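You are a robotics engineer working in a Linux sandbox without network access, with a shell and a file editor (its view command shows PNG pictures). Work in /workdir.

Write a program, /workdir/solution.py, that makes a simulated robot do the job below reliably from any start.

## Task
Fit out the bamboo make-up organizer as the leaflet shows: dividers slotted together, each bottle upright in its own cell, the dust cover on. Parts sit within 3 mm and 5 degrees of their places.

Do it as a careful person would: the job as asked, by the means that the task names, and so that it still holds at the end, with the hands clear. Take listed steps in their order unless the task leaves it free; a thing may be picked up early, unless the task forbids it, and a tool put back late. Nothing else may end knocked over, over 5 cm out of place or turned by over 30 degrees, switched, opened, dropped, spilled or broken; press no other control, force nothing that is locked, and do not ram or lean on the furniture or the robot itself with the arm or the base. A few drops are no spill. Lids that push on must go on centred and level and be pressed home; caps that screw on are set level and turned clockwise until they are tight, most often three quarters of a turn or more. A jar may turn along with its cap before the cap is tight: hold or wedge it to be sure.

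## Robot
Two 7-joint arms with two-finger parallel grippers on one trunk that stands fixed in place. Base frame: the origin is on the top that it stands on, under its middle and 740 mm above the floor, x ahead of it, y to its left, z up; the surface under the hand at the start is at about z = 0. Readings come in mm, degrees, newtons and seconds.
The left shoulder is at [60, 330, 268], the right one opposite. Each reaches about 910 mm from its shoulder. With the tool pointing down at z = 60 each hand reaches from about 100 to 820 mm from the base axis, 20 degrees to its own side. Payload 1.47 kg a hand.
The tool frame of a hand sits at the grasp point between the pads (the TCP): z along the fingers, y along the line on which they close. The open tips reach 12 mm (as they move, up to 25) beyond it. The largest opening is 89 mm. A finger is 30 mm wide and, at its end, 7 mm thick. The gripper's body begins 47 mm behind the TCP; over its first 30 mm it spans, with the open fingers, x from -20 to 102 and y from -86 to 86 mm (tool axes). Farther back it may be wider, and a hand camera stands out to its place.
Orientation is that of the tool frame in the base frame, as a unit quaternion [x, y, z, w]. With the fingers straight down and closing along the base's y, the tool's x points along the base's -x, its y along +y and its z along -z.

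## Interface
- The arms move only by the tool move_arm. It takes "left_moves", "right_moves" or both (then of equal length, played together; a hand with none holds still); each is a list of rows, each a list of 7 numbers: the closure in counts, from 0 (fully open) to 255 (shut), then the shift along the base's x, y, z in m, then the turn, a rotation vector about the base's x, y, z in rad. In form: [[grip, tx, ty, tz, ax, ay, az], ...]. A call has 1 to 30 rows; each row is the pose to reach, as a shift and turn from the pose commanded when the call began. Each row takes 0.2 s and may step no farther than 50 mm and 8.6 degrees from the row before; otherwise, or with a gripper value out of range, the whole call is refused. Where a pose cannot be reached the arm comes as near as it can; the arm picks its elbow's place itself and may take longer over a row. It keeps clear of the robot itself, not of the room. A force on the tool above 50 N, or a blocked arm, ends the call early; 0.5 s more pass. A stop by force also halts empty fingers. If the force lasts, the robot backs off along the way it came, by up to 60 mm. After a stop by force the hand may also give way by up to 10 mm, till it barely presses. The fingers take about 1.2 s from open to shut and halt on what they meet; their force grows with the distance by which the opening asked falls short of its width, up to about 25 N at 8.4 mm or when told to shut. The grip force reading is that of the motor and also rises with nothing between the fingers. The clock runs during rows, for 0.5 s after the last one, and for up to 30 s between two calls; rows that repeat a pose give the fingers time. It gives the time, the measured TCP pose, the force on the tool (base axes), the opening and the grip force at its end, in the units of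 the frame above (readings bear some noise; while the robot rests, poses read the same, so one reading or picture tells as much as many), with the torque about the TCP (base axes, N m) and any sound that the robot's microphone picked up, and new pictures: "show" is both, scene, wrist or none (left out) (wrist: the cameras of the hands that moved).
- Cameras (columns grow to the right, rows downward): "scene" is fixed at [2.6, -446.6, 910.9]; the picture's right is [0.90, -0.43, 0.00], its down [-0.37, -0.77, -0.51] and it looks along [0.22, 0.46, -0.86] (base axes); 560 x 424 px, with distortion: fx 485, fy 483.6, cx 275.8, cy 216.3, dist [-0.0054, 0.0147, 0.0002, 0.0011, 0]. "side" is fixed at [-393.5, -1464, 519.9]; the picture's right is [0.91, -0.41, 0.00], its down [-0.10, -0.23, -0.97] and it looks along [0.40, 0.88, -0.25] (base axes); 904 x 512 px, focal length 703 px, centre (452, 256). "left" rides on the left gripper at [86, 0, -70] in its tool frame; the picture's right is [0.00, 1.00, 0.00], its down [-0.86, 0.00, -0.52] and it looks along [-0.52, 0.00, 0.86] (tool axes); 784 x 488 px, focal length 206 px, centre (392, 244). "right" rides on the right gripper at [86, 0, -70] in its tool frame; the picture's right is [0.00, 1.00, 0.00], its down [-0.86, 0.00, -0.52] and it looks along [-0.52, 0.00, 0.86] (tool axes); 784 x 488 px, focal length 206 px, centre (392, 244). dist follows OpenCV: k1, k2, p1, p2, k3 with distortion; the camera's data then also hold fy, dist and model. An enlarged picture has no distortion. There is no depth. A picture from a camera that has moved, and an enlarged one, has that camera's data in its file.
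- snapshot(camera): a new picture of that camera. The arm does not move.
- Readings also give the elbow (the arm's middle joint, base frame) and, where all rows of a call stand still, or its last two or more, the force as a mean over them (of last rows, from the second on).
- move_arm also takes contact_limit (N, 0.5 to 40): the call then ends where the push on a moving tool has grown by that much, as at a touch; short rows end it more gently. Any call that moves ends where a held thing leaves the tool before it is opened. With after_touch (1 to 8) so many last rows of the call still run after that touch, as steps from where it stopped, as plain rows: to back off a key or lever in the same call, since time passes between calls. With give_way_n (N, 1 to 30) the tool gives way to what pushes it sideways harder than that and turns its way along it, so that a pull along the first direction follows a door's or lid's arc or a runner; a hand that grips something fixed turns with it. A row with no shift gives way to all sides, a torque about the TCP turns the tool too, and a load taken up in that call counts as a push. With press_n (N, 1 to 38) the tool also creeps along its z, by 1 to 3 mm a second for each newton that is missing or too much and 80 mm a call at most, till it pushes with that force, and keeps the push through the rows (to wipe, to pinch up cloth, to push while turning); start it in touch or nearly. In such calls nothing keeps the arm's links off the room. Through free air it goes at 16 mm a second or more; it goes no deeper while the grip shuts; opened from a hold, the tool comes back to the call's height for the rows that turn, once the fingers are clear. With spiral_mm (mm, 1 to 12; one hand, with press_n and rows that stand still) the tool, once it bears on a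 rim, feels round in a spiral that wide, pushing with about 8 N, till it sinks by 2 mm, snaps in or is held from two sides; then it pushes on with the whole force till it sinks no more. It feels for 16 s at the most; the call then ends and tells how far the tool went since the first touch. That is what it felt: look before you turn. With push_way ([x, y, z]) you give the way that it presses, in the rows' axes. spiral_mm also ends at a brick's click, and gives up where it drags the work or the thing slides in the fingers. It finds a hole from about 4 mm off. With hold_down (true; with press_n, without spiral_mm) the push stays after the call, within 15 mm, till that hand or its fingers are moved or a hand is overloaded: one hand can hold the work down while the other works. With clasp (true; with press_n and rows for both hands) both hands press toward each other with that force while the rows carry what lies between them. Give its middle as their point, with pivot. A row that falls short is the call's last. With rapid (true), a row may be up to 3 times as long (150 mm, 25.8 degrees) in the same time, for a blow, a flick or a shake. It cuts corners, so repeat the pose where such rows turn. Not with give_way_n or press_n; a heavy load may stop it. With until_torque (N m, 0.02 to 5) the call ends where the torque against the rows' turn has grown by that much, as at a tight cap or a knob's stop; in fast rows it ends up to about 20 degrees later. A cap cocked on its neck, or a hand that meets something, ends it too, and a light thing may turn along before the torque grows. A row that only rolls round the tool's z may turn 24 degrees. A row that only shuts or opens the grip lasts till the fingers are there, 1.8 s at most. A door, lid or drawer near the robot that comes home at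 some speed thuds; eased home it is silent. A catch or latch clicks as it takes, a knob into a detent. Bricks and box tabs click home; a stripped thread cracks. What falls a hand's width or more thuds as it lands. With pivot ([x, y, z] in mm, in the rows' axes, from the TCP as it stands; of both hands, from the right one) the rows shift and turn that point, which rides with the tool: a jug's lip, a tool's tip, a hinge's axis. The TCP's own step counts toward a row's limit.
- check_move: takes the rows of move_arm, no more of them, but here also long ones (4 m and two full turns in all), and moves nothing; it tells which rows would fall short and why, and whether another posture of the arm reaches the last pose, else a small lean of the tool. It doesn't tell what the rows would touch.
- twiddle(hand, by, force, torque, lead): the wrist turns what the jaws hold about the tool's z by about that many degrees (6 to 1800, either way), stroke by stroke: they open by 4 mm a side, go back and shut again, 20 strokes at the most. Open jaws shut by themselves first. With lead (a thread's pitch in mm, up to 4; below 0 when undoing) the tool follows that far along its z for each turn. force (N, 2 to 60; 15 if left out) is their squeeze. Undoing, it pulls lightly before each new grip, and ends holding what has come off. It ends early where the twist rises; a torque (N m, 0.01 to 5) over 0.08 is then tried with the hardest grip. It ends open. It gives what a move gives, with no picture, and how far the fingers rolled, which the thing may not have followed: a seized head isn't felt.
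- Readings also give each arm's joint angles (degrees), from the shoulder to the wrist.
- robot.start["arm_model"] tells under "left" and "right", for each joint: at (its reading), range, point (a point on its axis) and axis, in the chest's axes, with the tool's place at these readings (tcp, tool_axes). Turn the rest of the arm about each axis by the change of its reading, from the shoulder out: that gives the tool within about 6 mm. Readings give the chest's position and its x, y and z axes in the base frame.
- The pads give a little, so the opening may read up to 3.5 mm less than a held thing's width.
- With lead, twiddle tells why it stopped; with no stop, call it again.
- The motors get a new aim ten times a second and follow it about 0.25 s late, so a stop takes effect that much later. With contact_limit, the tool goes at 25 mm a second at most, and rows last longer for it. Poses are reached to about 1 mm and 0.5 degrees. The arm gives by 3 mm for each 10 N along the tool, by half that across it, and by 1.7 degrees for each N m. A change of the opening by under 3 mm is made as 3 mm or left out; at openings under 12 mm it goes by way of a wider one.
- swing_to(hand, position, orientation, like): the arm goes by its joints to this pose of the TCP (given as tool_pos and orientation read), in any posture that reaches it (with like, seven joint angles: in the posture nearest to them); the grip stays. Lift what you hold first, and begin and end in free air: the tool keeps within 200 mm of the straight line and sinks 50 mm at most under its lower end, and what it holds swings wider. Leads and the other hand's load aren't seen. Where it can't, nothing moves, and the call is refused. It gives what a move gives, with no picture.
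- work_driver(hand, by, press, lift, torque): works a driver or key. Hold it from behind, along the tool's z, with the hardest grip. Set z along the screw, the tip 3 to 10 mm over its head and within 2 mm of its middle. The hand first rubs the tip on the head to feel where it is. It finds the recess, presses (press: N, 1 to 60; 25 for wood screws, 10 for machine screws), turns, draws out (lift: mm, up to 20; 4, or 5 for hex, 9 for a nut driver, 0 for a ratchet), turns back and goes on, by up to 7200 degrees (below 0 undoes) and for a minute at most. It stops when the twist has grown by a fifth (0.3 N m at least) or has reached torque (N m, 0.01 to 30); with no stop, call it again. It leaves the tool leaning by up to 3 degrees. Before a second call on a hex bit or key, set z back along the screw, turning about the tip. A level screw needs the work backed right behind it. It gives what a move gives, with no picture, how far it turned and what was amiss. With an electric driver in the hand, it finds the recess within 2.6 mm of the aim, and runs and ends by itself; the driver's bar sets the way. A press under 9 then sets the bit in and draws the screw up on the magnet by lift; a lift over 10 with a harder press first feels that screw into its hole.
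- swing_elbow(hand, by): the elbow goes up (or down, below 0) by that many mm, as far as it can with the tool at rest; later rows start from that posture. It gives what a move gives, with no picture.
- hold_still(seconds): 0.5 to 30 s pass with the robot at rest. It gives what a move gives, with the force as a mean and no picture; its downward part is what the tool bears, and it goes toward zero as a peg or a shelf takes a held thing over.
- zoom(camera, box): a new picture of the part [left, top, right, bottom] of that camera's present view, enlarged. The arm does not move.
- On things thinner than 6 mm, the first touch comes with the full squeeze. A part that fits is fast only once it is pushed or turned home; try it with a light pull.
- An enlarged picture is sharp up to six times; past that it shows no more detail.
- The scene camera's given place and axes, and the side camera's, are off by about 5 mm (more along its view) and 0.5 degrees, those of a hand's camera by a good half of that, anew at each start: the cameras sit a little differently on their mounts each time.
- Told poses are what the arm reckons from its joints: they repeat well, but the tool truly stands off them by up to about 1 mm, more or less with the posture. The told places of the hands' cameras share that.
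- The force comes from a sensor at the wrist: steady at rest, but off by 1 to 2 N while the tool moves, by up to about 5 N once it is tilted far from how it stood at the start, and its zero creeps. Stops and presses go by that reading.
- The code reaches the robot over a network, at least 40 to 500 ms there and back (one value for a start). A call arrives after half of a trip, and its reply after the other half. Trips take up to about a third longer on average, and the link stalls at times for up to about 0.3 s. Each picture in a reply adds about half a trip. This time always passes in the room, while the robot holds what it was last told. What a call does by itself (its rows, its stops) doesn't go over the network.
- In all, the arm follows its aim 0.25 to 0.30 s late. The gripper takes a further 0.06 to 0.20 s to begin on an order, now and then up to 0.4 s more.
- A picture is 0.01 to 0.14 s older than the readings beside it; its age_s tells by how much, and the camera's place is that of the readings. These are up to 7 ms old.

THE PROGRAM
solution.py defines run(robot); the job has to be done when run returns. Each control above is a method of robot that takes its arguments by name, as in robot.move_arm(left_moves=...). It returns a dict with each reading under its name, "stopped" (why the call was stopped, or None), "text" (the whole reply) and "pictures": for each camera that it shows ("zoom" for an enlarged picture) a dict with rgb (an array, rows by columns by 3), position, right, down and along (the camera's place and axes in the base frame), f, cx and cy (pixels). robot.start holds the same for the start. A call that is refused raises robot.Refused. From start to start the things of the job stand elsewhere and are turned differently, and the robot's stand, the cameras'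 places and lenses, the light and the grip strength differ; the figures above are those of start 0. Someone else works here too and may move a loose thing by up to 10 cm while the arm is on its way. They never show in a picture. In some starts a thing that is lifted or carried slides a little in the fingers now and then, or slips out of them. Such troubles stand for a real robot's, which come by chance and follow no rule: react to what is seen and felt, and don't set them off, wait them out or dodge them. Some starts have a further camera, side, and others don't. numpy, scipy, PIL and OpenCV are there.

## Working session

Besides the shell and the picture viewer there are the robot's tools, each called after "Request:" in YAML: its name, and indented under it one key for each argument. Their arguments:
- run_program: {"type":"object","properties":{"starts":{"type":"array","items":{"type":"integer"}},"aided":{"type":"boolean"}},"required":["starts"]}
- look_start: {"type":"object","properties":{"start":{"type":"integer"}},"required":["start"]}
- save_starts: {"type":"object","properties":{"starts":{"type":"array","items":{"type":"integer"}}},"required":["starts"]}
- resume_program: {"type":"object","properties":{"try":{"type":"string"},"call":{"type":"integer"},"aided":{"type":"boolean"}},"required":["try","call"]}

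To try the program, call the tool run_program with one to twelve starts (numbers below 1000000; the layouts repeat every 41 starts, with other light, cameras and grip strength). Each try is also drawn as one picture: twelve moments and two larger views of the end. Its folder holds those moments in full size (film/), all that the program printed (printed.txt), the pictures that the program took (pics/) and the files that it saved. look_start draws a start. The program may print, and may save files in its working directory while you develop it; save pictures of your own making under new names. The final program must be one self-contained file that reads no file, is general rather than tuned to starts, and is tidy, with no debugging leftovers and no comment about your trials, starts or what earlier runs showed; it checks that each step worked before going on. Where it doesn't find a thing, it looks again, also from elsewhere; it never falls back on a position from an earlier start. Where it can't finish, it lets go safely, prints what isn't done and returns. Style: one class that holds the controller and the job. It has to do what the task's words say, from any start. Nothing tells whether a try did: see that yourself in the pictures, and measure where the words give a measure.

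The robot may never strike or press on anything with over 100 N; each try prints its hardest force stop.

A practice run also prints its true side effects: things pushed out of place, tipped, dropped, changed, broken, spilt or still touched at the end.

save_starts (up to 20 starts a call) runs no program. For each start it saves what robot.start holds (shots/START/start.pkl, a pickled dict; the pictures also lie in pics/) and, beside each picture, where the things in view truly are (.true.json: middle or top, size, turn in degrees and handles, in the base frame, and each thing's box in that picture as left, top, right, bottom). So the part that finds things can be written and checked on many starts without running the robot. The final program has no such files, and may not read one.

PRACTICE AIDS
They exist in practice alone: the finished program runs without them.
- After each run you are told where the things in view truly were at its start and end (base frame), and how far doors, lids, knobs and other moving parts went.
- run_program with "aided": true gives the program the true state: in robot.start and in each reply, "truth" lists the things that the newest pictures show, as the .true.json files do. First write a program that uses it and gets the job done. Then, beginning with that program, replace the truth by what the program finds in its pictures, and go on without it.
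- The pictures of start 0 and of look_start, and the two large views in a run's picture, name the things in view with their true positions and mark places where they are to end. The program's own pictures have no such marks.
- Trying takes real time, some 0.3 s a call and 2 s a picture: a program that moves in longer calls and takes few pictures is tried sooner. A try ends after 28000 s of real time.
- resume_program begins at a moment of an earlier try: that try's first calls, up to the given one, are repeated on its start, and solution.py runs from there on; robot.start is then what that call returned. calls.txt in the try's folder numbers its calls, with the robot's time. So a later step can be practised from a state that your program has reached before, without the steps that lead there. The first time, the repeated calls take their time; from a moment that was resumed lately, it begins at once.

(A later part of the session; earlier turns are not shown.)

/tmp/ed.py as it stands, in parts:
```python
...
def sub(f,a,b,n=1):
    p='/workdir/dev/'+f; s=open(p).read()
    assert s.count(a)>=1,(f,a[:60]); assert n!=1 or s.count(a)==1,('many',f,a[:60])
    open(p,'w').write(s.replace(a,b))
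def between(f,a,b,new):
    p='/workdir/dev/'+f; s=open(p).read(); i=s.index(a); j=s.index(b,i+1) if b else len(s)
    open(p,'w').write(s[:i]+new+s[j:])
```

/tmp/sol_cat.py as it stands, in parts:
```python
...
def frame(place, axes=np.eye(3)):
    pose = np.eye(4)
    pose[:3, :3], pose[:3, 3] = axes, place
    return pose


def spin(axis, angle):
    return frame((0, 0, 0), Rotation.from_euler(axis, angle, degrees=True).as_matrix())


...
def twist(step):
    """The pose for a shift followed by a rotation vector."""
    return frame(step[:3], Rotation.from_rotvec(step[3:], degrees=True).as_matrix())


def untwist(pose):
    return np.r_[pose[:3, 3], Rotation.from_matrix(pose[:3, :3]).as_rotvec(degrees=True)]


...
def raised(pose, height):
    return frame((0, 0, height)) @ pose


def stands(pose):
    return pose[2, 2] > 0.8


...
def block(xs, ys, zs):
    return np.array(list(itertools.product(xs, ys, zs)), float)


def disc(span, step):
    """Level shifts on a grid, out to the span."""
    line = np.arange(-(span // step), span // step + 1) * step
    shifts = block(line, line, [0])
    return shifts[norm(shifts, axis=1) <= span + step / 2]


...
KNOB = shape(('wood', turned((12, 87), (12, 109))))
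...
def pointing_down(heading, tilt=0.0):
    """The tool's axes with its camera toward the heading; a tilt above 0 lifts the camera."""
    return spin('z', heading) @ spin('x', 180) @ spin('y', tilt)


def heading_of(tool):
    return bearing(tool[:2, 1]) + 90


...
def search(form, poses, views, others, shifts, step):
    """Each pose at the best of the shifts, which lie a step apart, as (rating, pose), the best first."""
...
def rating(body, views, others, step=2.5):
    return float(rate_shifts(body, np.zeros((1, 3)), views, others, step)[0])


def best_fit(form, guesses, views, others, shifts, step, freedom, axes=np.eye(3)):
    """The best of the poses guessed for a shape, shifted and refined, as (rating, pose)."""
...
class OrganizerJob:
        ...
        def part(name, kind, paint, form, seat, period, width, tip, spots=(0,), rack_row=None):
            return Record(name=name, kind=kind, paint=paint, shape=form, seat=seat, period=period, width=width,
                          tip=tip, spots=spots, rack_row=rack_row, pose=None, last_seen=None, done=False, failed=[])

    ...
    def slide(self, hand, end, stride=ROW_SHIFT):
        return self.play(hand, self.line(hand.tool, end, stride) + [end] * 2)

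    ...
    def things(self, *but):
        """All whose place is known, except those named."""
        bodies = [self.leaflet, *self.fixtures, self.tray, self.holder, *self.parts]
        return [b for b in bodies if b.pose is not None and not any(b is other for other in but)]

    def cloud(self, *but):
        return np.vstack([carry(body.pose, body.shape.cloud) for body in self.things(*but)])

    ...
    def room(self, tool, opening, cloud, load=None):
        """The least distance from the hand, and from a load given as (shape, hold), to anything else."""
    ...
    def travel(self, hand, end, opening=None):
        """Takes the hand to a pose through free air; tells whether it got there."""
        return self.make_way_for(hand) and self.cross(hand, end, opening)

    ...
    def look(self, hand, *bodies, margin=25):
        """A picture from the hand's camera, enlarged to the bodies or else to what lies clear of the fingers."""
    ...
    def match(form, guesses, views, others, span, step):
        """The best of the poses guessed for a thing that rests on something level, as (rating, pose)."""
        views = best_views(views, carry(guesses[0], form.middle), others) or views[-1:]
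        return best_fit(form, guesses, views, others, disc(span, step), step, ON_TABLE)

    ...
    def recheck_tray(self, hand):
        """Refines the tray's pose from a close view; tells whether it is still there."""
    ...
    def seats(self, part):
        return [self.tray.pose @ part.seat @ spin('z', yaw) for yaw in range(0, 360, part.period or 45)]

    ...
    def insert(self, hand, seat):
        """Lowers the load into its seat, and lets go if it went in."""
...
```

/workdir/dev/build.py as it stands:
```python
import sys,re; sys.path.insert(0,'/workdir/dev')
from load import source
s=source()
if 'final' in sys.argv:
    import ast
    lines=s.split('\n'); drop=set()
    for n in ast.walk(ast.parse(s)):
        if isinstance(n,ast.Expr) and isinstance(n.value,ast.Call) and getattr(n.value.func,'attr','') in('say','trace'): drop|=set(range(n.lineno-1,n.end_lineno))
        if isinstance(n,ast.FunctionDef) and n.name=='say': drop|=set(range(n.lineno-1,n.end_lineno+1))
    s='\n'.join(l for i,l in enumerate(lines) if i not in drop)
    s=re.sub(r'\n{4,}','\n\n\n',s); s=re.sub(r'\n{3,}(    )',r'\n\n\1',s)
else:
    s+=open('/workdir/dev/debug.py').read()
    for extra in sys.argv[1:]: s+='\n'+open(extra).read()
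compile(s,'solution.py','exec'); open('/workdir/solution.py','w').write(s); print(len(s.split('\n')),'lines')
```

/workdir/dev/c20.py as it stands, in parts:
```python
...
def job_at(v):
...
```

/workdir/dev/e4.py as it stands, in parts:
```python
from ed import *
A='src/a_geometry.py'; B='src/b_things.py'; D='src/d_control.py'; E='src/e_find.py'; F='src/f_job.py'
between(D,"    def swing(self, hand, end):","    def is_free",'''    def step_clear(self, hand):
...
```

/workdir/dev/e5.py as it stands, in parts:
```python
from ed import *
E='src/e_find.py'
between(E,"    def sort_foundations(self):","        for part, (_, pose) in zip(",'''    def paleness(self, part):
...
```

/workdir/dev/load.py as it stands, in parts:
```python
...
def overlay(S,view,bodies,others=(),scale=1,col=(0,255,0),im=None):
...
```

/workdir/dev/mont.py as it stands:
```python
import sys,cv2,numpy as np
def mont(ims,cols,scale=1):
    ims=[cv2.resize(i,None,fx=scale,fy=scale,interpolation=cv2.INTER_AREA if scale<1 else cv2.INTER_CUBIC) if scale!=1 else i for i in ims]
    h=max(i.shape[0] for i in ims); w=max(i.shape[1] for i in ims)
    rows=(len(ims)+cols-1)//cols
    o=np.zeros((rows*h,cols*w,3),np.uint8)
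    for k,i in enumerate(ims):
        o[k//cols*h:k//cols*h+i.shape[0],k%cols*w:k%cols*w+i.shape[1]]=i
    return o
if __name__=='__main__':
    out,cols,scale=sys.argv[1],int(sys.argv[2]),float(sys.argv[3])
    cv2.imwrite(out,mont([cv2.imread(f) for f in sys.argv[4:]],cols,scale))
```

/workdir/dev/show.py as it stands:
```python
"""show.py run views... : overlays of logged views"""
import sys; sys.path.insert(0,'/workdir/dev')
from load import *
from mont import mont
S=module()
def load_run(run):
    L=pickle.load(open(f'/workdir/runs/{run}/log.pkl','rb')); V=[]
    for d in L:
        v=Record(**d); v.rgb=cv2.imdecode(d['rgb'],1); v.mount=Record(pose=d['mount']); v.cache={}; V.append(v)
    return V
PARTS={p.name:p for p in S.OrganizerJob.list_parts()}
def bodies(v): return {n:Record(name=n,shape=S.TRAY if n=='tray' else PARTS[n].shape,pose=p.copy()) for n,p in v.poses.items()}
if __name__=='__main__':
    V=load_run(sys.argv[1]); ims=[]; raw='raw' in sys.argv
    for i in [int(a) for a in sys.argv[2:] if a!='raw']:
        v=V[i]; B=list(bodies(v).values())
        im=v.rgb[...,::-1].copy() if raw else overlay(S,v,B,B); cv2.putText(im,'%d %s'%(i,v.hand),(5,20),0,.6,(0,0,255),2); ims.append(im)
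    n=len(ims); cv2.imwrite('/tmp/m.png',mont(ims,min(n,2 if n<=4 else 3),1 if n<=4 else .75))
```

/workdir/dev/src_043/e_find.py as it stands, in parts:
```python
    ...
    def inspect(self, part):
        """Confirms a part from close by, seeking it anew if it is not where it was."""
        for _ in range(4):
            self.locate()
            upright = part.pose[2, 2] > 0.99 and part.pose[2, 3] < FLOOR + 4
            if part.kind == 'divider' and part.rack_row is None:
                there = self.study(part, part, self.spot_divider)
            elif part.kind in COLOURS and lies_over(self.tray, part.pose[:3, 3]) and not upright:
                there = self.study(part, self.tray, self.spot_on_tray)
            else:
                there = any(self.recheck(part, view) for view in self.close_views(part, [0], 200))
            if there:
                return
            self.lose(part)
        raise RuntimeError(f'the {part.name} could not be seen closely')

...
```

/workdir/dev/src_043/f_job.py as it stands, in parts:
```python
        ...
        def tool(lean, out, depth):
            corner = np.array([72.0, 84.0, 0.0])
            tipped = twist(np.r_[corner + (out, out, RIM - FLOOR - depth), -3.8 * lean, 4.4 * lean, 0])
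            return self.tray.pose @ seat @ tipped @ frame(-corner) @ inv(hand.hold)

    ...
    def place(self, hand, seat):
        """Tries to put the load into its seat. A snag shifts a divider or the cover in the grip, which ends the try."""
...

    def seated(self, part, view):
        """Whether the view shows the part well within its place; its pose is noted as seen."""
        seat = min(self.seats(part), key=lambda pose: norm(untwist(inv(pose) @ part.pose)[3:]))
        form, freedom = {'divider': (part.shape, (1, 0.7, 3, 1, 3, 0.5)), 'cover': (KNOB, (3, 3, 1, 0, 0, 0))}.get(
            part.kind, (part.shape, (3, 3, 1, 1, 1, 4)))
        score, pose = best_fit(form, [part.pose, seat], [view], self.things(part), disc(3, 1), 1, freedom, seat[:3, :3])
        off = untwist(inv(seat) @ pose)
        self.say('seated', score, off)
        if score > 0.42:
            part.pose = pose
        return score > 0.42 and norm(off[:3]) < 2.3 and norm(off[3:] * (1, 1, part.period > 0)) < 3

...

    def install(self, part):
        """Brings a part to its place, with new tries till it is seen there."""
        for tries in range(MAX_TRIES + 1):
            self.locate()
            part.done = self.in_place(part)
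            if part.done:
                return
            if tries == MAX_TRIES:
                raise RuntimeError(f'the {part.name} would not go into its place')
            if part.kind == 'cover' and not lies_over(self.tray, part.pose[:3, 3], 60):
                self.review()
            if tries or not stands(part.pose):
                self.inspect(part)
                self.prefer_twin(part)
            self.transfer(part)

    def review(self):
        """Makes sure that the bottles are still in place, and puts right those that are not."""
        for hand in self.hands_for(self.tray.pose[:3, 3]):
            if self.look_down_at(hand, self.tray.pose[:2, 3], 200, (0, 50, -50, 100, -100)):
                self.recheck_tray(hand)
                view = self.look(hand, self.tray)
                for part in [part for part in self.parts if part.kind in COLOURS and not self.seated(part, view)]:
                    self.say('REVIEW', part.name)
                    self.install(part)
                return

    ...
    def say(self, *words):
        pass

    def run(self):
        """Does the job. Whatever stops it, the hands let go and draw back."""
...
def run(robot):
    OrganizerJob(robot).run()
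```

View /tmp/m.png

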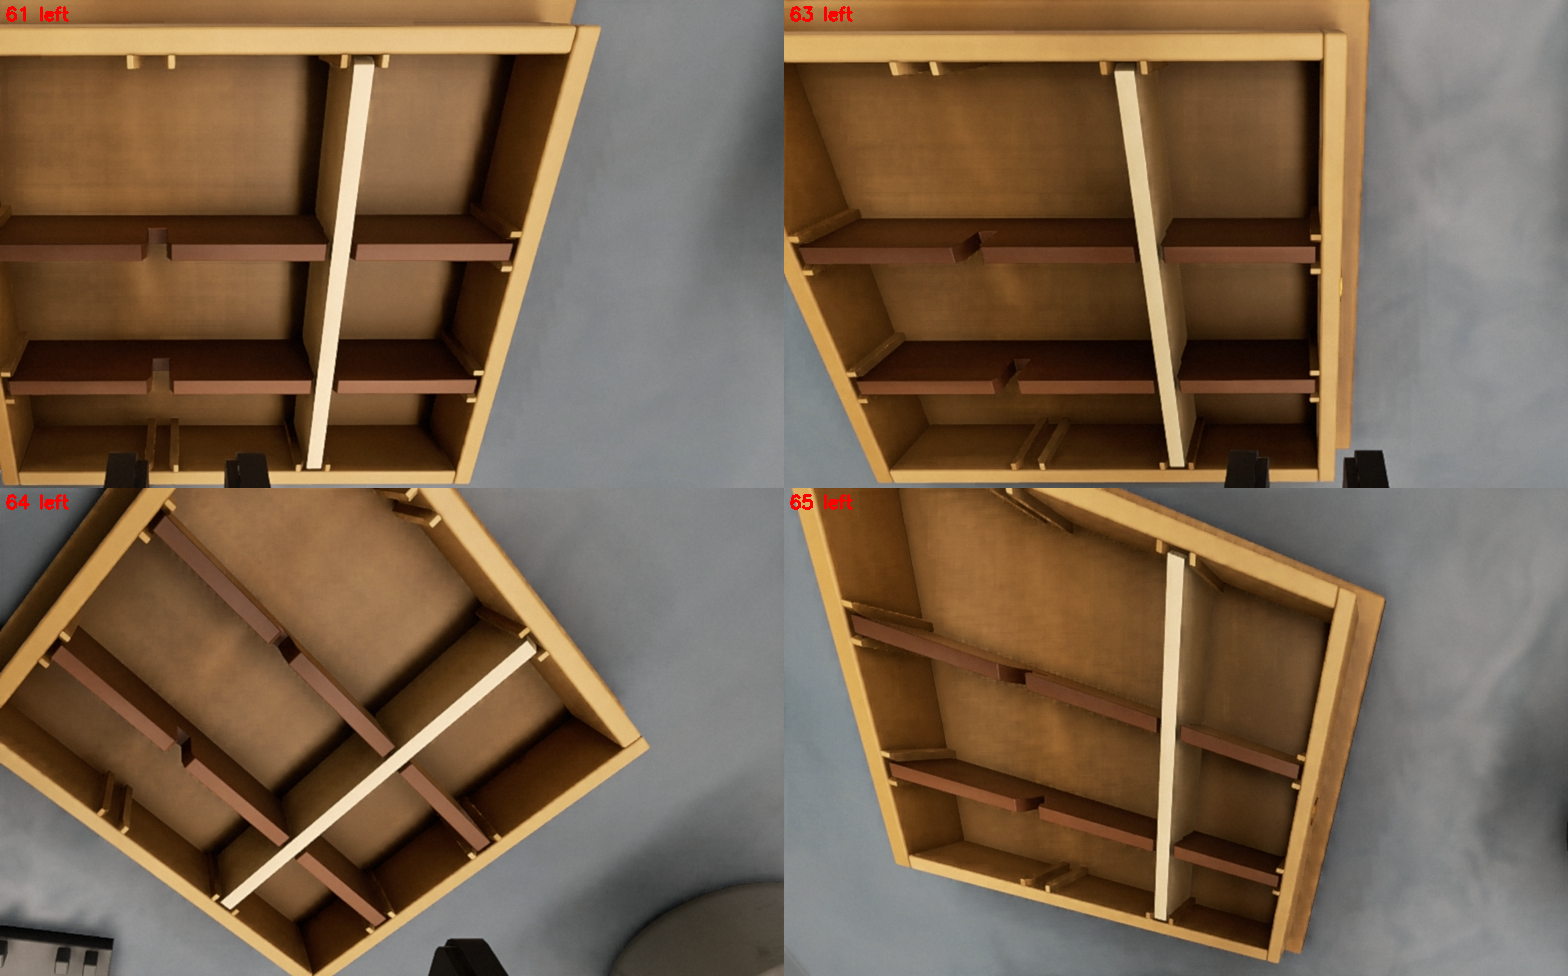

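```bash
cd /workdir; cat > /tmp/t.py <<'EOF'
import sys; sys.path.insert(0,'/workdir/dev')
from c20 import *
V=load_run('044_start303')
def go(ids):
    J=job_at(V[ids[-1]]); p=[p for p in J.parts if p.name=='short divider 1'][0]
    seat=J.seats(p)[0]; vs=[V[i] for i in ids]; oth=J.things(p)
    out=[]
    for g in (p.pose,seat):
        s,pose=S.best_fit(p.shape,[g],vs,oth,S.disc(3,1),1,(1,.7,3,1,3,.5),seat[:3,:3]); out.append('%.2f %s'%(s,S.untwist(inv(seat)@pose).round(1)))
    print(ids,'%.2f'%S.rating(Record(shape=p.shape,pose=seat),vs,oth,1),*out)
    return J,p,seat
for ids in ([57],[59],[61],[63],[57,59],[57,59,61],[57,59,61,63],[64,65],[69,71],[76,77]): go(ids)
J,p,seat=go([61]); hi=seat@S.twist(np.array([2.3,.74,4.46,0,1,0]))
ims=[overlay(S,V[61],[Record(shape=p.shape,pose=q)],J.things(p),scale=2)[:, 300:1100] for q in (seat,hi)]
cv2.imwrite('/tmp/m.png',np.hstack(ims))
EOF
python3 /tmp/t.py
```

```text
[57] 0.59 0.52 [ 0.7  1.2  4.3 -0.7  0.3 -0. ] 0.42 [-3.4 -0.9 -0.4 -0.7  1.3 -0.5]
[59] 0.64 0.57 [ 1.  -1.2  3.2  0.4 -0.6 -0.2] 0.48 [-2.9  0.6 -0.3  0.7  1.1  0.6]
[61] 0.88 0.82 [ 2.3  0.7  4.2 -0.2  1.1 -0.1] 0.79 [-1.9  0.1  1.3 -0.   0.   0.1]
[63] 0.83 0.82 [ 1.  -1.   3.5  0.2 -0.5 -0.1] 0.72 [-3.7 -0.5  1.6  0.3  4.   1.1]
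[57, 59] 0.61 0.45 [ 0.7  1.1  4.2 -0.8  0.3  0. ] 0.59 [ 0.4 -0.   0.5  0.2  0.1  0.1]
[57, 59, 61] 0.70 0.71 [0.1 0.  0.6 0.1 0.2 0.1] 0.68 [0.3 0.1 0.5 0.3 0.1 0.1]
[57, 59, 61, 63] 0.72 0.71 [-0.3 -0.3  1.7 -0.2  1.5 -0.2] 0.72 [ 0.4 -0.4  0.6  0.2  0.1  0.1]
[64, 65] 0.56 0.40 [-1.1  0.7  3.3 -0.8  0.1  0.1] 0.50 [-2.3 -0.4  0.9 -0.2  0.   0.1]
[69, 71] 0.72 0.71 [ 0.6  0.6  0.6  0.4  0.1 -0. ] 0.71 [ 0.5  0.6  0.6  0.4  0.1 -0. ]
[76, 77] 0.54 0.55 [ 0.3  0.5  0.4  0.3  0.  -0. ] 0.45 [-2.7  0.5  0.4  0.3  0.  -0. ]
[61] 0.88 0.82 [ 2.3  0.7  4.2 -0.2  1.1 -0.1] 0.79 [-1.9  0.1  1.3 -0.   0.   0.1]
```

View /tmp/m.png

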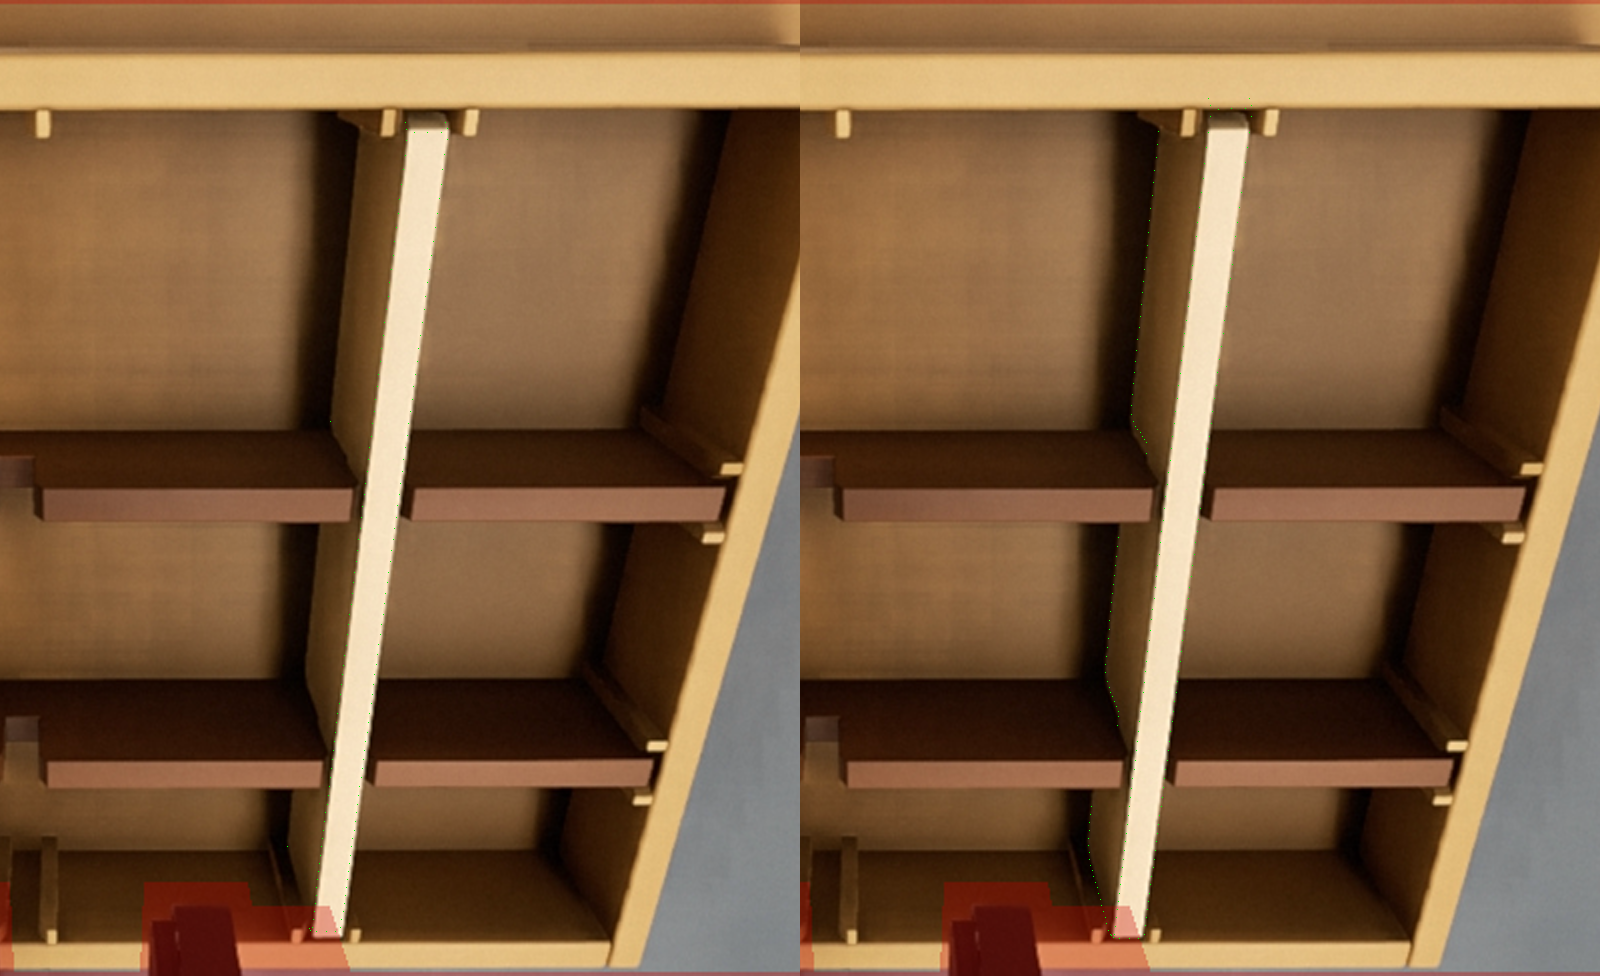

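```bash
cd /workdir/dev && cat > /tmp/e.py <<'EOF'
from ed import *
between('src/f_job.py','''    def seated(self, part, view):''','''    def install(''','''    def seated(self, part, views):
        """Whether the views show the part well within its place; its pose is noted as seen."""
        seat = min(self.seats(part), key=lambda pose: norm(untwist(inv(pose) @ part.pose)[3:]))
        form, shifts, freedom = part.shape, disc(3, 1), (3, 3, 1, 1, 1, 4)
        if part.kind == 'divider':
            shifts, freedom = block([0], (-1, 0, 1), [0]) @ seat[:3, :3].T, (0.3, 0.7, 3, 1, 2, 0.5)
        elif part.kind == 'cover':
            form, freedom = KNOB, (3, 3, 1, 0, 0, 0)
        score, pose = best_fit(form, [part.pose, seat], views, self.things(part), shifts, 1, freedom, seat[:3, :3])
        off = untwist(inv(seat) @ pose)
        self.say('seated', score, off)
        if score > 0.42:
            part.pose = pose
        return score > 0.42 and norm(off[:3]) < 2.3 and norm(off[3:] * (1, 1, part.period > 0)) < 3

    def in_place(self, part):
        """Whether close views show the part in its place. A divider's height shows only from the sides."""
        seat = self.seats(part)[0]
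        if not stands(part.pose) or norm(part.pose[:2, 3] - seat[:2, 3]) > 12:
            return False
        hand, views = min(self.hands, key=lambda hand: norm(hand.tool[:3, 3] - seat[:3, 3])), []
        above = raised(frame(hand.tool[:3, 3]) @ pointing_down(heading_of(hand.tool)), 15)
        sideways = (seat if part.kind == 'divider' else above)[:3, 1]
        for aside in (80, -80, 45, -45) if part.kind == 'divider' else (0, 60, -60):
            stop = frame(aside * sideways) @ above
            if not aside or self.room(stop, hand.opening, self.cloud()) > 12 and self.travel(hand, stop):
                self.recheck_tray(hand)
                views.append(self.look(hand, part, margin=10))
                if self.seated(part, views):
                    return True
        self.say('NOT SEATED', part.name)
        return False

''')
sub('src/f_job.py','not self.seated(part, view)]','not self.seated(part, [view])]')
EOF
PYTHONPATH=. python3 /tmp/e.py; grep -n "seated" debug.py
cat > c38.py <<'EOF'
"""offline seated checks"""
import sys,re,glob,time; sys.path.insert(0,'/workdir/dev')
from c20 import *
from multiprocessing import Pool
def one(run):
    V=load_run(run); name=None; views=[]; out=[]; last=-9
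    for l in open(f'/workdir/runs/{run}/log.txt'):
        m=re.search(r'\] plan ((?:long|short) divider \d|\w+ \w+)',l)
        if m: name=m[1]
        m=re.match(r'.*\|v(\d+)\] seated (\S+) \[(.*)\]',l)
        if not m or 'divider' not in name: continue
        i=int(m[1]); J=job_at(V[i]); p=[p for p in J.parts if p.name==name][0]
        if i-last>2: views=[]; pose=p.pose
        last=i; views.append(V[i]); p.pose=pose
        said=[]; J.say=lambda *w: said.append(w)
        ok=J.seated(p,views); pose=p.pose
        t=min([t for t in V[i].truth if name.split()[0] in t['name'] and 'divider' in t['name']],key=lambda t:norm(t['centre']-pose[:3,3]))
        old=np.array(m[3].split(),float); oldok=float(m[2])>.42 and norm(old[:3])<2.3 and norm(old[3:])<3
        out.append((run[:3]+run[9:],i,name,len(views),ok,oldok,t['centre'][2],said[0][1],said[0][2]))
    return out
if __name__=='__main__':
    runs=[d.split('/')[-1] for pat in sys.argv[1:] for d in sorted(glob.glob('/workdir/runs/'+pat))]
    R=sum(Pool(2).map(one,runs,1),[])
    print(len(R),'first views',sum(r[3]==1 for r in R),'new ok',sum(r[3]==1 and r[4] for r in R),'old ok',sum(r[3]==1 and r[5] for r in R))
    for r in R:
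        if not r[4] or r[6]>24: print(*r[:7],'%.2f'%r[7],r[8].round(1))
    print(np.percentile([r[7] for r in R],(0,5,25,50)))
EOF
cd ..; OMP_NUM_THREADS=1 python3 dev/c38.py '044*' '043*' '041*' '038*' '032*' '030*' '028*' 2>&1 | tail -40
```

```text
156 first views 133 new ok 131 old ok 116
044303 57 short divider 1 1 False False 23.0 0.63 [-0.3  0.6  2.5 -0.4  1.7 -0.6]
03099 49 short divider 1 1 False False 28.0 0.70 [ 0.   1.4  8.8 -0.4 -0.3  1. ]
03099 51 short divider 1 2 True True 28.0 0.54 [ 0.1  1.3  0.8 -0.7  0.7 -0.4]
[0.53 0.58 0.62 0.7 ]
```

```bash
cd /workdir; grep -n "|v4[789]\]\||v5[0-9]\]" runs/030_start99/log.txt | grep -v check: | cut -c1-200; cat > /tmp/t.py <<'EOF'
import sys; sys.path.insert(0,'/workdir/dev')
from show import *
V=load_run('030_start99')
for i in (49,51,53,58,62):
    print(i,[(t['name'][:5],t['centre'],t['tilt'],t['foot_top_z'],t['yaw']) for t in V[i].truth if 'short' in t['name']])
EOF
python3 /tmp/t.py; python3 dev/show.py 030_start99 49 51 raw
```

```text
62:[ 340|c232|v47] load 0.83 [ 0.04 -0.05  0.03 -0.12 -0.11  0.06]
63:[ 340|c232|v47] SLIDE short divider 1 [-0.71  0.78  3.47] tilt 3 yaw -0.47
64:[ 340|c232|v47] LOADOFF [-0.71  1.09  3.41] yaw -0.47 tilt 3 gap 4.80
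65:[ 374|c262|v47] EASE left 8.2 9.8:-0.1,0.3,2.0 8.7:-0.3,0.5,3.2 8.6:-0.1,0.4,2.9 8.5:0.3,0.6,2.9 8.4:0.4,0.4,2.6 8.3:0.9,0.1,2.6
66:[ 379|c267|v48] tray 0.79 1.00 [-0.05 -0.25  0.01]
67:[ 379|c268|v49] seated 0.73 [-1.18  0.53  6.75 -0.1   2.29 -0.24]
68:[ 382|c271|v50] tray 0.76 0.99 [ 0.11  0.22 -0.19]
69:[ 382|c272|v51] seated 0.61 [ 0.45  1.7   0.75 -0.24  1.22 -0.39]
70:[ 384|c275|v51] plan short divider 2 left spot -8.00 tilt 0.00 rolls 83.10 -37.61 room 13.00 4.74
71:[ 391|c279|v52] recheck short divider 2 0.75 [0.15 0.16 0.02]
72:[ 402|c286|v53] recheck short divider 2 0.77 [ 0.21 -0.21 -0.05]
73:[ 404|c287|v53] grip 4.80 [ -1. -12. -13. 166.  -6.  26.  87.]
74:[ 404|c288|v54] load 0.81 [ 0.12  0.07  0.1   0.09 -0.3   0.06]
75:[ 404|c288|v54]   true load [-0.63 -0.96 -0.03] yaw -0.13 tilt 0 gap 4.80
76:[ 413|c293|v55] tray 0.77 0.95 [-0.05 -0.1   0.11]
77:[ 413|c294|v56] load 0.89 [ 0.14 -0.29  0.11 -0.03 -0.34 -0.04]
78:[ 413|c294|v56]   true load [-0.38  1.04 -0.14] yaw 0.21 tilt 0 gap 4.80
79:[ 418|c297|v57] tray 0.72 1.00 [-0.14 -0.01  0.03]
80:[ 418|c298|v58] load 0.88 [ 0.    0.05  0.   -0.06 -0.01  0.13]
81:[ 418|c298|v58]   true load [-0.25  0.86 -0.4 ] yaw -0.18 tilt 1 gap 4.80
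82:[ 447|c325|v58] ease left 0.4 0.4:0.3,0.4,2.6
83:[ 453|c330|v59] tray 0.78 1.00 [-0.26  0.06  0.09]
49 [('short', [341.0, 381.0, 23.0], 0, [8.0, 38.0], -85.0), ('short', [378.0, 134.0, 28.0], 2, [10.0, 45.0], 104.0)]
51 [('short', [341.0, 381.0, 23.0], 0, [8.0, 38.0], -85.0), ('short', [378.0, 134.0, 28.0], 2, [10.0, 45.0], 104.0)]
53 [('short', [341.0, 381.0, 23.0], 0, [8.0, 38.0], -85.0), ('short', [378.0, 134.0, 28.0], 2, [10.0, 45.0], 104.0)]
58 [('short', [324.0, 133.0, 62.0], 1, [46.0, 78.0], 103.0), ('short', [378.0, 134.0, 28.0], 2, [10.0, 45.0], 104.0)]
62 [('short', [327.0, 121.0, 23.0], 0, [8.0, 38.0], 104.0), ('short', [378.0, 134.0, 23.0], 0, [8.0, 38.0], 104.0)]
```

View /tmp/m.png

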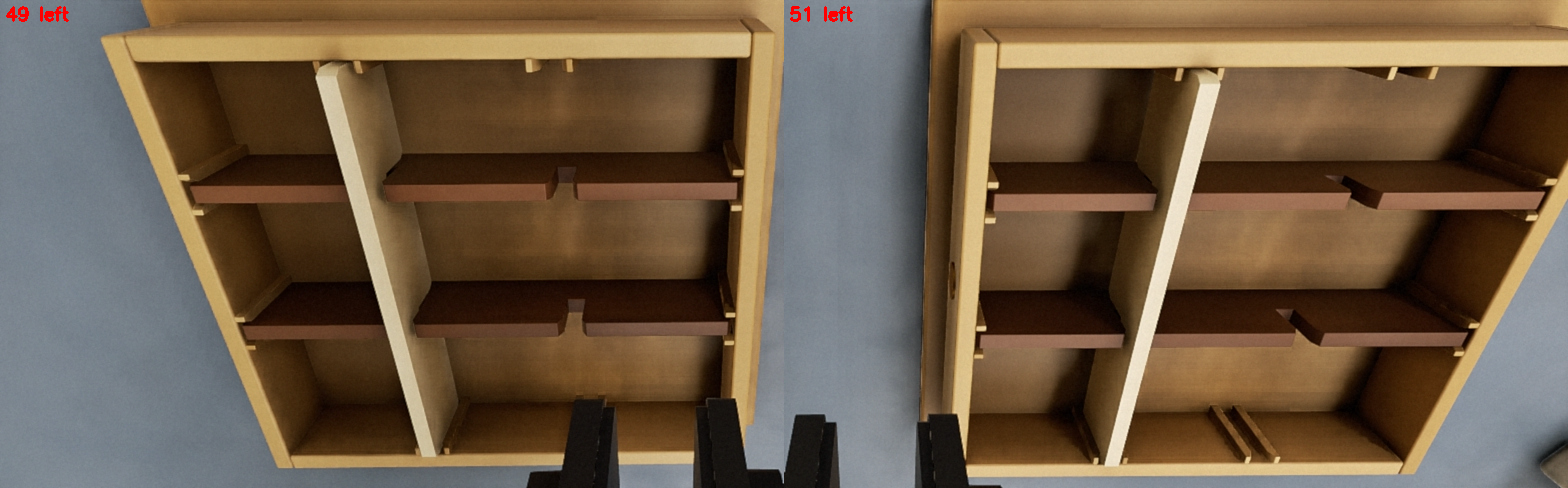

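```bash
cd /workdir/dev && cat > /tmp/e.py <<'EOF'
from ed import *
between('src/f_job.py','''    def seated(self, part, views):''','''    def install(''','''    def seated(self, part, views):
        """Whether the views show the part well within its place; its pose is noted as seen."""
        seat = min(self.seats(part), key=lambda pose: norm(untwist(inv(pose) @ part.pose)[3:]))
        form, guesses, shifts, freedom = part.shape, [part.pose, seat], disc(3, 1), (3, 3, 1, 1, 1, 4)
        if part.kind == 'divider':
            guesses = [seat @ spin('y', pitch) for pitch in range(-4, 5, 2)]
            shifts, freedom = block([0], (-1, 0, 1), range(13)) @ seat[:3, :3].T, (0.3, 0.7, 1, 1, 1, 0.5)
        elif part.kind == 'cover':
            form, freedom = KNOB, (3, 3, 1, 0, 0, 0)
        score, pose = best_fit(form, guesses, views, self.things(part), shifts, 1, freedom, seat[:3, :3])
        off = untwist(inv(seat) @ pose)
        self.say('seated', score, off)
        if score > 0.42:
            part.pose = pose
        return score > 0.42 and norm(off[:3]) < 2.3 and norm(off[3:] * (1, 1, part.period > 0)) < 3

    def near_seat(self, part, reach):
        return stands(part.pose) and norm(part.pose[:2, 3] - self.seats(part)[0][:2, 3]) < reach

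    def in_place(self, part):
        """Whether close views show the part in its place. A divider's height shows only in views from both sides."""
        if not self.near_seat(part, 12):
            return False
        seat, views = self.seats(part)[0], []
        hand = min(self.hands, key=lambda hand: norm(hand.tool[:3, 3] - seat[:3, 3]))
        above = raised(frame(hand.tool[:3, 3]) @ pointing_down(heading_of(hand.tool)), 15)
        sideways = (seat if part.kind == 'divider' else above)[:3, 1]
        for asides in ((80, -80), (45, -45)) if part.kind == 'divider' else ((0,), (60,), (-60,)):
            for aside in asides:
                stop = frame(aside * sideways) @ above
                if not aside or self.room(stop, hand.opening, self.cloud()) > 12 and self.travel(hand, stop):
                    self.recheck_tray(hand)
                    views.append(self.look(hand, part, margin=10))
            if views and self.seated(part, views):
                return True
        self.say('NOT SEATED', part.name)
        return False

''')
sub('src/e_find.py','''            if part.kind == 'divider' and part.rack_row is None:
                there = self.study''','''            slotted = self.near_seat(part, 3) and not part.failed
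            if part.kind == 'divider' and part.rack_row is None and not slotted:
                there = self.study''')
EOF
PYTHONPATH=. python3 /tmp/e.py
sed -i 's/if not r\[4\] or r\[6\]>24:/if not r[4] or r[6]>24 or r[3]>1:/' c38.py
cd ..; OMP_NUM_THREADS=1 python3 dev/c38.py '044*' '043*' '041*' '038*' '032*' '030*' '028*' 2>&1 | tail -70
```

```text
156 first views 133 new ok 113 old ok 116
044138 60 short divider 1 2 True False 23.0 0.66 [ 0.1  0.1  0.8 -0.2  0.3  0.1]
044138 62 short divider 1 3 True True 23.0 0.72 [0.1 0.4 0.8 0.1 0.3 0.1]
044139 31 long divider 1 1 False True 23.0 0.74 [ 0.5  0.4  2.3 -0.5 -0.5  0.2]
044139 42 long divider 2 2 True True 23.0 0.73 [-0.5 -0.2  0.9  0.1  0.1 -0.1]
044140 31 long divider 1 1 False True 23.0 0.74 [-0.2  0.9  2.3 -0.6  0.2 -0.1]
044300 49 short divider 1 1 False True 23.0 0.59 [ 0.1  0.7  2.3 -0.6 -1.5  0.4]
044300 60 short divider 2 2 True True 23.0 0.64 [-0.5  0.3  0.7  0.6  0.1  0. ]
044303 37 long divider 1 1 False True 23.0 0.71 [-0.5 -0.4  2.2  0.6  0.8  0.4]
044303 46 long divider 2 1 False False 23.0 0.78 [ 0.6  0.6  2.5 -0.6 -0.6  0.1]
044303 48 long divider 2 2 True True 23.0 0.74 [-0.4  0.2  0.8  0.6 -0.2 -0.2]
044303 59 short divider 1 2 True False 23.0 0.65 [-0.7 -0.2  0.5 -0.2  0.1  0.1]
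044303 61 short divider 1 3 True False 23.0 0.69 [0.3 0.1 0.5 0.3 0.1 0.1]
044303 63 short divider 1 4 True False 23.0 0.76 [ 0.4 -0.4  0.6  0.2  0.1  0.1]
044303 71 short divider 1 2 True False 23.0 0.74 [ 0.5  0.5  0.6  0.3  0.1 -0. ]
044303 73 short divider 1 3 True False 23.0 0.79 [ 0.4  0.2  0.6 -0.5  0.1  0. ]
044303 75 short divider 1 4 True False 23.0 0.77 [-0.4  0.   0.6 -0.5  1.6 -0.1]
044303 90 short divider 2 1 False False 23.0 0.58 [ 0.2  0.8  3.4 -0.7  0.7 -0.3]
043135 89 short divider 2 2 True False 23.0 0.62 [ 0.1 -0.4  0.8  0.   0.2  0. ]
043135 91 short divider 2 3 True True 23.0 0.67 [0.1 0.2 0.7 0.2 0.2 0. ]
043136 68 short divider 1 2 True True 23.0 0.64 [-0.4  0.4  0.6  0.4 -0.1 -0. ]
043137 65 short divider 1 1 False False 23.0 0.59 [ 0.   0.8  2.9 -0.6  1.  -0.5]
043137 67 short divider 1 2 True True 23.0 0.65 [ 0.1 -0.2  0.7  0.   0.   0. ]
043137 85 short divider 2 2 True False 23.0 0.64 [-0.4 -0.2  0.8  0.4  0.  -0.3]
043137 87 short divider 2 3 True True 23.0 0.72 [-0.5 -0.1  0.7  0.2  0.  -0.3]
041113 50 long divider 2 1 False True 23.0 0.75 [-0.6 -0.7  2.2  0.7  0.3  0.2]
041114 34 long divider 1 1 False True 23.0 0.75 [ 0.4  0.4  2.6 -0.8  0.6 -0.4]
041114 68 long divider 2 1 False True 23.0 0.72 [ 0.4  0.6  2.4 -0.8 -0.6  0.4]
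041116 87 short divider 2 1 False True 23.0 0.59 [-0.3  0.6  3.2 -0.6 -1.1  0.4]
038111 49 long divider 2 1 False True 23.0 0.74 [ 0.3  0.5  2.2 -0.6  0.5 -0.1]
038112 34 long divider 1 1 False True 23.0 0.77 [ 0.5  0.6  2.6 -0.7 -0.2  0.1]
038112 75 short divider 2 1 False True 23.0 0.60 [ 0.   1.2  3.1 -0.5  1.  -0.3]
03079 55 short divider 1 1 False True 23.0 0.61 [-0.   0.8  3.  -0.5  1.3 -0.3]
03095 49 short divider 1 1 False True 23.0 0.55 [-0.3  0.9  3.2 -0.5 -1.   0.5]
03098 51 short divider 1 2 True True 23.0 0.61 [-0.3 -0.3  0.8  0.2  0.   0.3]
03099 49 short divider 1 1 False False 28.0 0.74 [-0.5  0.1  5.6  0.1  1.4  0.2]
03099 51 short divider 1 2 False True 28.0 0.68 [-0.7 -0.2  5.4  0.2  2.1  0. ]
02861 50 short divider 1 2 True True 23.0 0.61 [ 0.2 -0.3  0.8  0.1 -0.1  0.1]
02880 29 long divider 1 1 False True 23.0 0.71 [-0.5 -1.1  2.3  0.1  0.2 -0. ]
02883 47 short divider 1 1 False False 23.0 0.62 [ 0.   1.1  3.3 -0.6  1.2 -0.4]
02883 49 short divider 1 2 True True 23.0 0.60 [ 0.1 -0.2  0.8  0.   0.   0.2]
02883 58 short divider 2 1 False False 23.0 0.59 [ 0.1  1.   3.6 -0.7  1.  -0.5]
02883 60 short divider 2 2 True True 23.0 0.59 [-0.1 -0.3  0.7  0.1  0.  -0.1]
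02887 49 short divider 1 2 True True 23.0 0.71 [-0.7 -0.2  0.5  0.4  0.2 -0. ]
[0.54 0.58 0.61 0.71]
```

```bash
cd /workdir; cat > dev/inj7.py <<'EOF'
# serums are gripped high, as if they had slid
class Inj7(Dev):
    did, fake = set(), False

    def set_fingers(self, hand, opening):
        part = getattr(self, 'current', None)
        if opening == 0 and part.kind == 'serum' and part.name not in self.did:
            self.dz = (11.5, 14, 18)[len(self.did)]
            self.did.add(part.name)
            self.slide(hand, raised(hand.tool, self.dz))
            self.fake = True
        return super().set_fingers(hand, opening)

    def holds(self, hand):
        return self.fake or OrganizerJob.holds(hand)

    def lift(self, hand):
        if self.fake:
            self.fake = False
            hand.hold = frame((0, 0, -self.dz)) @ hand.hold
            hand.load.pose = hand.tool @ hand.hold
        return super().lift(hand)

    def install(self, part):
        if part.kind in ('serum', 'divider'):
            super().install(part)

    def sort_foundations(self):
        pass

    def say(self, *words):
        super().say(*words)
        self.events = [e for e in self.events if 'SLIDE' not in e]
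Dev = Inj7
EOF
python3 dev/build.py dev/inj7.py
```

```text
2003 lines
```

Request:
run_program:
  starts: [141,142]
  aided: true

```text
start 141: the program ran to its end; ended at 670 s after 471 calls; force stops 0; side effects: none; picture: runs/045_start141/film.png
truly, at the start (base frame, mm): bamboo organizer middle [227.0, 134.0, 19.0], turned 73.0 degrees; long brown divider middle [190.0, 352.0, 23.0], turned -78.0 degrees; short cream divider middle [268.0, 368.0, 23.0], turned -78.0 degrees; long brown divider middle [229.0, 360.0, 23.0], turned -78.0 degrees; short cream divider middle [307.0, 377.0, 23.0], turned -78.0 degrees; brown foundation bottle middle [486.0, -249.0, 37.0], turned 94.0 degrees; beige foundation bottle middle [384.0, 18.0, 37.0], turned -140.0 degrees; cream foundation bottle middle [173.0, -112.0, 37.0], turned 23.0 degrees; purple nail lacquer bottle middle [217.0, -8.0, 35.0], turned -24.0 degrees; red nail lacquer bottle middle [266.0, -313.0, 35.0], turned 180.0 degrees; pink nail lacquer bottle middle [414.0, 93.0, 35.0], turned 58.0 degrees; green serum bottle middle [491.0, 222.0, 39.0], turned 178.0 degrees; orange serum bottle middle [130.0, -177.0, 39.0], turned 78.0 degrees; blue serum bottle middle [427.0, -163.0, 39.0], turned 123.0 degrees; clear dust cover middle [489.0, 388.0, 55.0], turned -90.0 degrees; organizer leaflet middle [674.0, -5.0, 133.0], turned -88.0 degrees
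truly, at the end (base frame, mm): bamboo organizer middle [227.0, 134.0, 19.0], turned 73.0 degrees; long brown divider middle [231.0, 147.0, 23.0], turned -17.0 degrees; short cream divider middle [202.0, 142.0, 23.0], turned 73.0 degrees; long brown divider middle [218.0, 105.0, 23.0], turned 163.0 degrees; short cream divider middle [253.0, 126.0, 23.0], turned 73.0 degrees; brown foundation bottle middle [486.0, -249.0, 37.0], turned 94.0 degrees; beige foundation bottle middle [384.0, 18.0, 37.0], turned -140.0 degrees; cream foundation bottle middle [173.0, -112.0, 37.0], turned 23.0 degrees; purple nail lacquer bottle middle [217.0, -8.0, 35.0], turned -24.0 degrees; red nail lacquer bottle middle [266.0, -313.0, 35.0], turned 180.0 degrees; pink nail lacquer bottle middle [414.0, 93.0, 35.0], turned 58.0 degrees; green serum bottle middle [189.0, 189.0, 47.0], turned 163.0 degrees; orange serum bottle middle [239.0, 173.0, 47.0], turned 15.0 degrees; blue serum bottle middle [290.0, 158.0, 47.0], turned 145.0 degrees; clear dust cover middle [489.0, 388.0, 55.0], turned -90.0 degrees
[ 513|c356|v66] NARROWED 12.60
[ 513|c357|v67] SHORT right None [-0.07  0.44 -0.17  0.    0.   -0.  ] 12.60 [-0.3  0.9 -0
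[ 565|c397|v76] NARROWED 12.60
[ 565|c398|v77] SHORT right None [-0.49 -0.09  0.04  0.06  0.15 -0.01] 12.60 [ 0.   0.7 -0
[ 633|c444|v86] NARROWED 12.60
[ 633|c445|v87] SHORT left None [-0.16 -0.16 -0.2  -0.11  0.02  0.  ] 12.60 [ 0.   0.1 -0.
END done 7 events 6 worst 478.2 mm 83 deg; bad: 7 cpu 47 MB 450

start 142: the program ran to its end; ended at 606 s after 464 calls; force stops 0; side effects: none; picture: runs/045_start142/film.png
truly, at the start (base frame, mm): bamboo organizer middle [371.0, 41.0, 19.0], turned -84.0 degrees; long brown divider middle [197.0, 237.0, 23.0], turned -98.0 degrees; short cream divider middle [276.0, 225.0, 23.0], turned -98.0 degrees; long brown divider middle [237.0, 231.0, 23.0], turned -98.0 degrees; short cream divider middle [316.0, 220.0, 23.0], turned -98.0 degrees; brown foundation bottle middle [281.0, -344.0, 37.0], turned 8.0 degrees; beige foundation bottle middle [492.0, -173.0, 37.0], turned 88.0 degrees; cream foundation bottle middle [337.0, -355.0, 37.0], turned -101.0 degrees; purple nail lacquer bottle middle [338.0, -430.0, 35.0], turned -153.0 degrees; red nail lacquer bottle middle [267.0, -225.0, 35.0], turned -7.0 degrees; pink nail lacquer bottle middle [470.0, -103.0, 35.0], turned -177.0 degrees; green serum bottle middle [274.0, -119.0, 39.0], turned 42.0 degrees; orange serum bottle middle [78.0, -215.0, 39.0], turned -30.0 degrees; blue serum bottle middle [396.0, -128.0, 39.0], turned -18.0 degrees; clear dust cover middle [568.0, 306.0, 55.0], turned 35.0 degrees; organizer leaflet middle [654.0, -117.0, 133.0], turned -96.0 degrees
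truly, at the end (base frame, mm): bamboo organizer middle [371.0, 41.0, 19.0], turned -84.0 degrees; long brown divider middle [373.0, 27.0, 23.0], turned 5.0 degrees; short cream divider middle [398.0, 43.0, 23.0], turned -84.0 degrees; long brown divider middle [368.0, 71.0, 23.0], turned 5.0 degrees; short cream divider middle [345.0, 39.0, 23.0], turned -85.0 degrees; brown foundation bottle middle [281.0, -344.0, 37.0], turned 8.0 degrees; beige foundation bottle middle [492.0, -173.0, 37.0], turned 88.0 degrees; cream foundation bottle middle [337.0, -355.0, 37.0], turned -101.0 degrees; purple nail lacquer bottle middle [338.0, -430.0, 35.0], turned -153.0 degrees; red nail lacquer bottle middle [267.0, -225.0, 35.0], turned -7.0 degrees; pink nail lacquer bottle middle [470.0, -103.0, 35.0], turned -177.0 degrees; green serum bottle middle [428.0, 5.0, 47.0], turned 45.0 degrees; orange serum bottle middle [375.0, 0.0, 47.0], turned 20.0 degrees; blue serum bottle middle [322.0, -5.0, 47.0], turned -13.0 degrees; clear dust cover middle [568.0, 306.0, 55.0], turned 35.0 degrees
[ 474|c350|v66] NARROWED 12.30
[ 474|c351|v67] SHORT right None [-0.64 -0.2   0.    0.   -0.    0.  ] 12.30 [ 0.1 -0.4 -0
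[ 522|c396|v76] NARROWED 12.10
[ 522|c397|v77] SHORT right None [-0.05  0.38 -0.45  0.    0.   -0.  ] 12.10 [ 0.2 -0.4 -0
[ 570|c436|v86] NARROWED 12.30
[ 570|c437|v87] SHORT right None [ 0.14 -0.43 -0.3   0.   -0.    0.  ] 12.30 [ 0.1 -0.1 -0
END done 7 events 6 worst 491.9 mm 88 deg; bad: 7 cpu 44 MB 437
```

```bash
cd /workdir; cat dev/build.py dev/lint.py; python3 dev/build.py final; python3 dev/lint.py; awk 'length>120{print FILENAME": "FNR": "length}' solution.py dev/src/*.py
```

```text
import sys,re; sys.path.insert(0,'/workdir/dev')
from load import source
s=source()
if 'final' in sys.argv:
    import ast
    lines=s.split('\n'); drop=set()
    for n in ast.walk(ast.parse(s)):
        if isinstance(n,ast.Expr) and isinstance(n.value,ast.Call) and getattr(n.value.func,'attr','') in('say','trace'): drop|=set(range(n.lineno-1,n.end_lineno))
        if isinstance(n,ast.FunctionDef) and n.name=='say': drop|=set(range(n.lineno-1,n.end_lineno+1))
    s='\n'.join(l for i,l in enumerate(lines) if i not in drop)
    s=re.sub(r'\n{4,}','\n\n\n',s); s=re.sub(r'\n{3,}(    )',r'\n\n\1',s)
else:
    s+=open('/workdir/dev/debug.py').read()
    for extra in sys.argv[1:]: s+='\n'+open(extra).read()
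compile(s,'solution.py','exec'); open('/workdir/solution.py','w').write(s); print(len(s.split('\n')),'lines')
import ast,re,collections
s=open('/workdir/solution.py').read(); t=ast.parse(s)
words=collections.Counter(re.findall(r'[A-Za-z_]\w*',s))
for n in ast.walk(t):
    if isinstance(n,(ast.FunctionDef,ast.ClassDef)) and words[n.name]<2 and not n.name.startswith('__'): print('unused def',n.name)
    if isinstance(n,(ast.Import,ast.ImportFrom)):
        for a in n.names:
            if words[a.asname or a.name]<2: print('unused import',a.name)
    if isinstance(n,ast.FunctionDef):
        st={x.id for x in ast.walk(n) if isinstance(x,ast.Name) and isinstance(x.ctx,ast.Store)}|{a.arg for a in n.args.args}
        ld={x.id for x in ast.walk(n) if isinstance(x,ast.Name) and isinstance(x.ctx,ast.Load)}
        if st-ld-{'_'}: print('unused in',n.name,st-ld-{'_'})
for n in t.body:
    if isinstance(n,ast.Assign):
        for x in ast.walk(n.targets[0]):
            if isinstance(x,ast.Name) and words[x.id]<2: print('unused const',x.id)
print('long',[i+1 for i,l in enumerate(s.split('\n')) if len(l)>120], 'classes',sum(isinstance(n,ast.ClassDef) for n in ast.walk(t)))
print([l for l in s.split('\n') if re.search(r'truth|open\(|print\(|\bsay\b|trace|environ|pickle|trial|\brun[s ]',l)])
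1769 lines
long [1345] classes 1
['        """The robot\'s rows for the poses; their turns run on past half a circle."""', "            print(f'Stopped: {trouble}. Not done:', ', '.join(part.name for part in self.parts if not part.done))"]
solution.py: 1345: 121
dev/src/f_job.py: 32: 121
```

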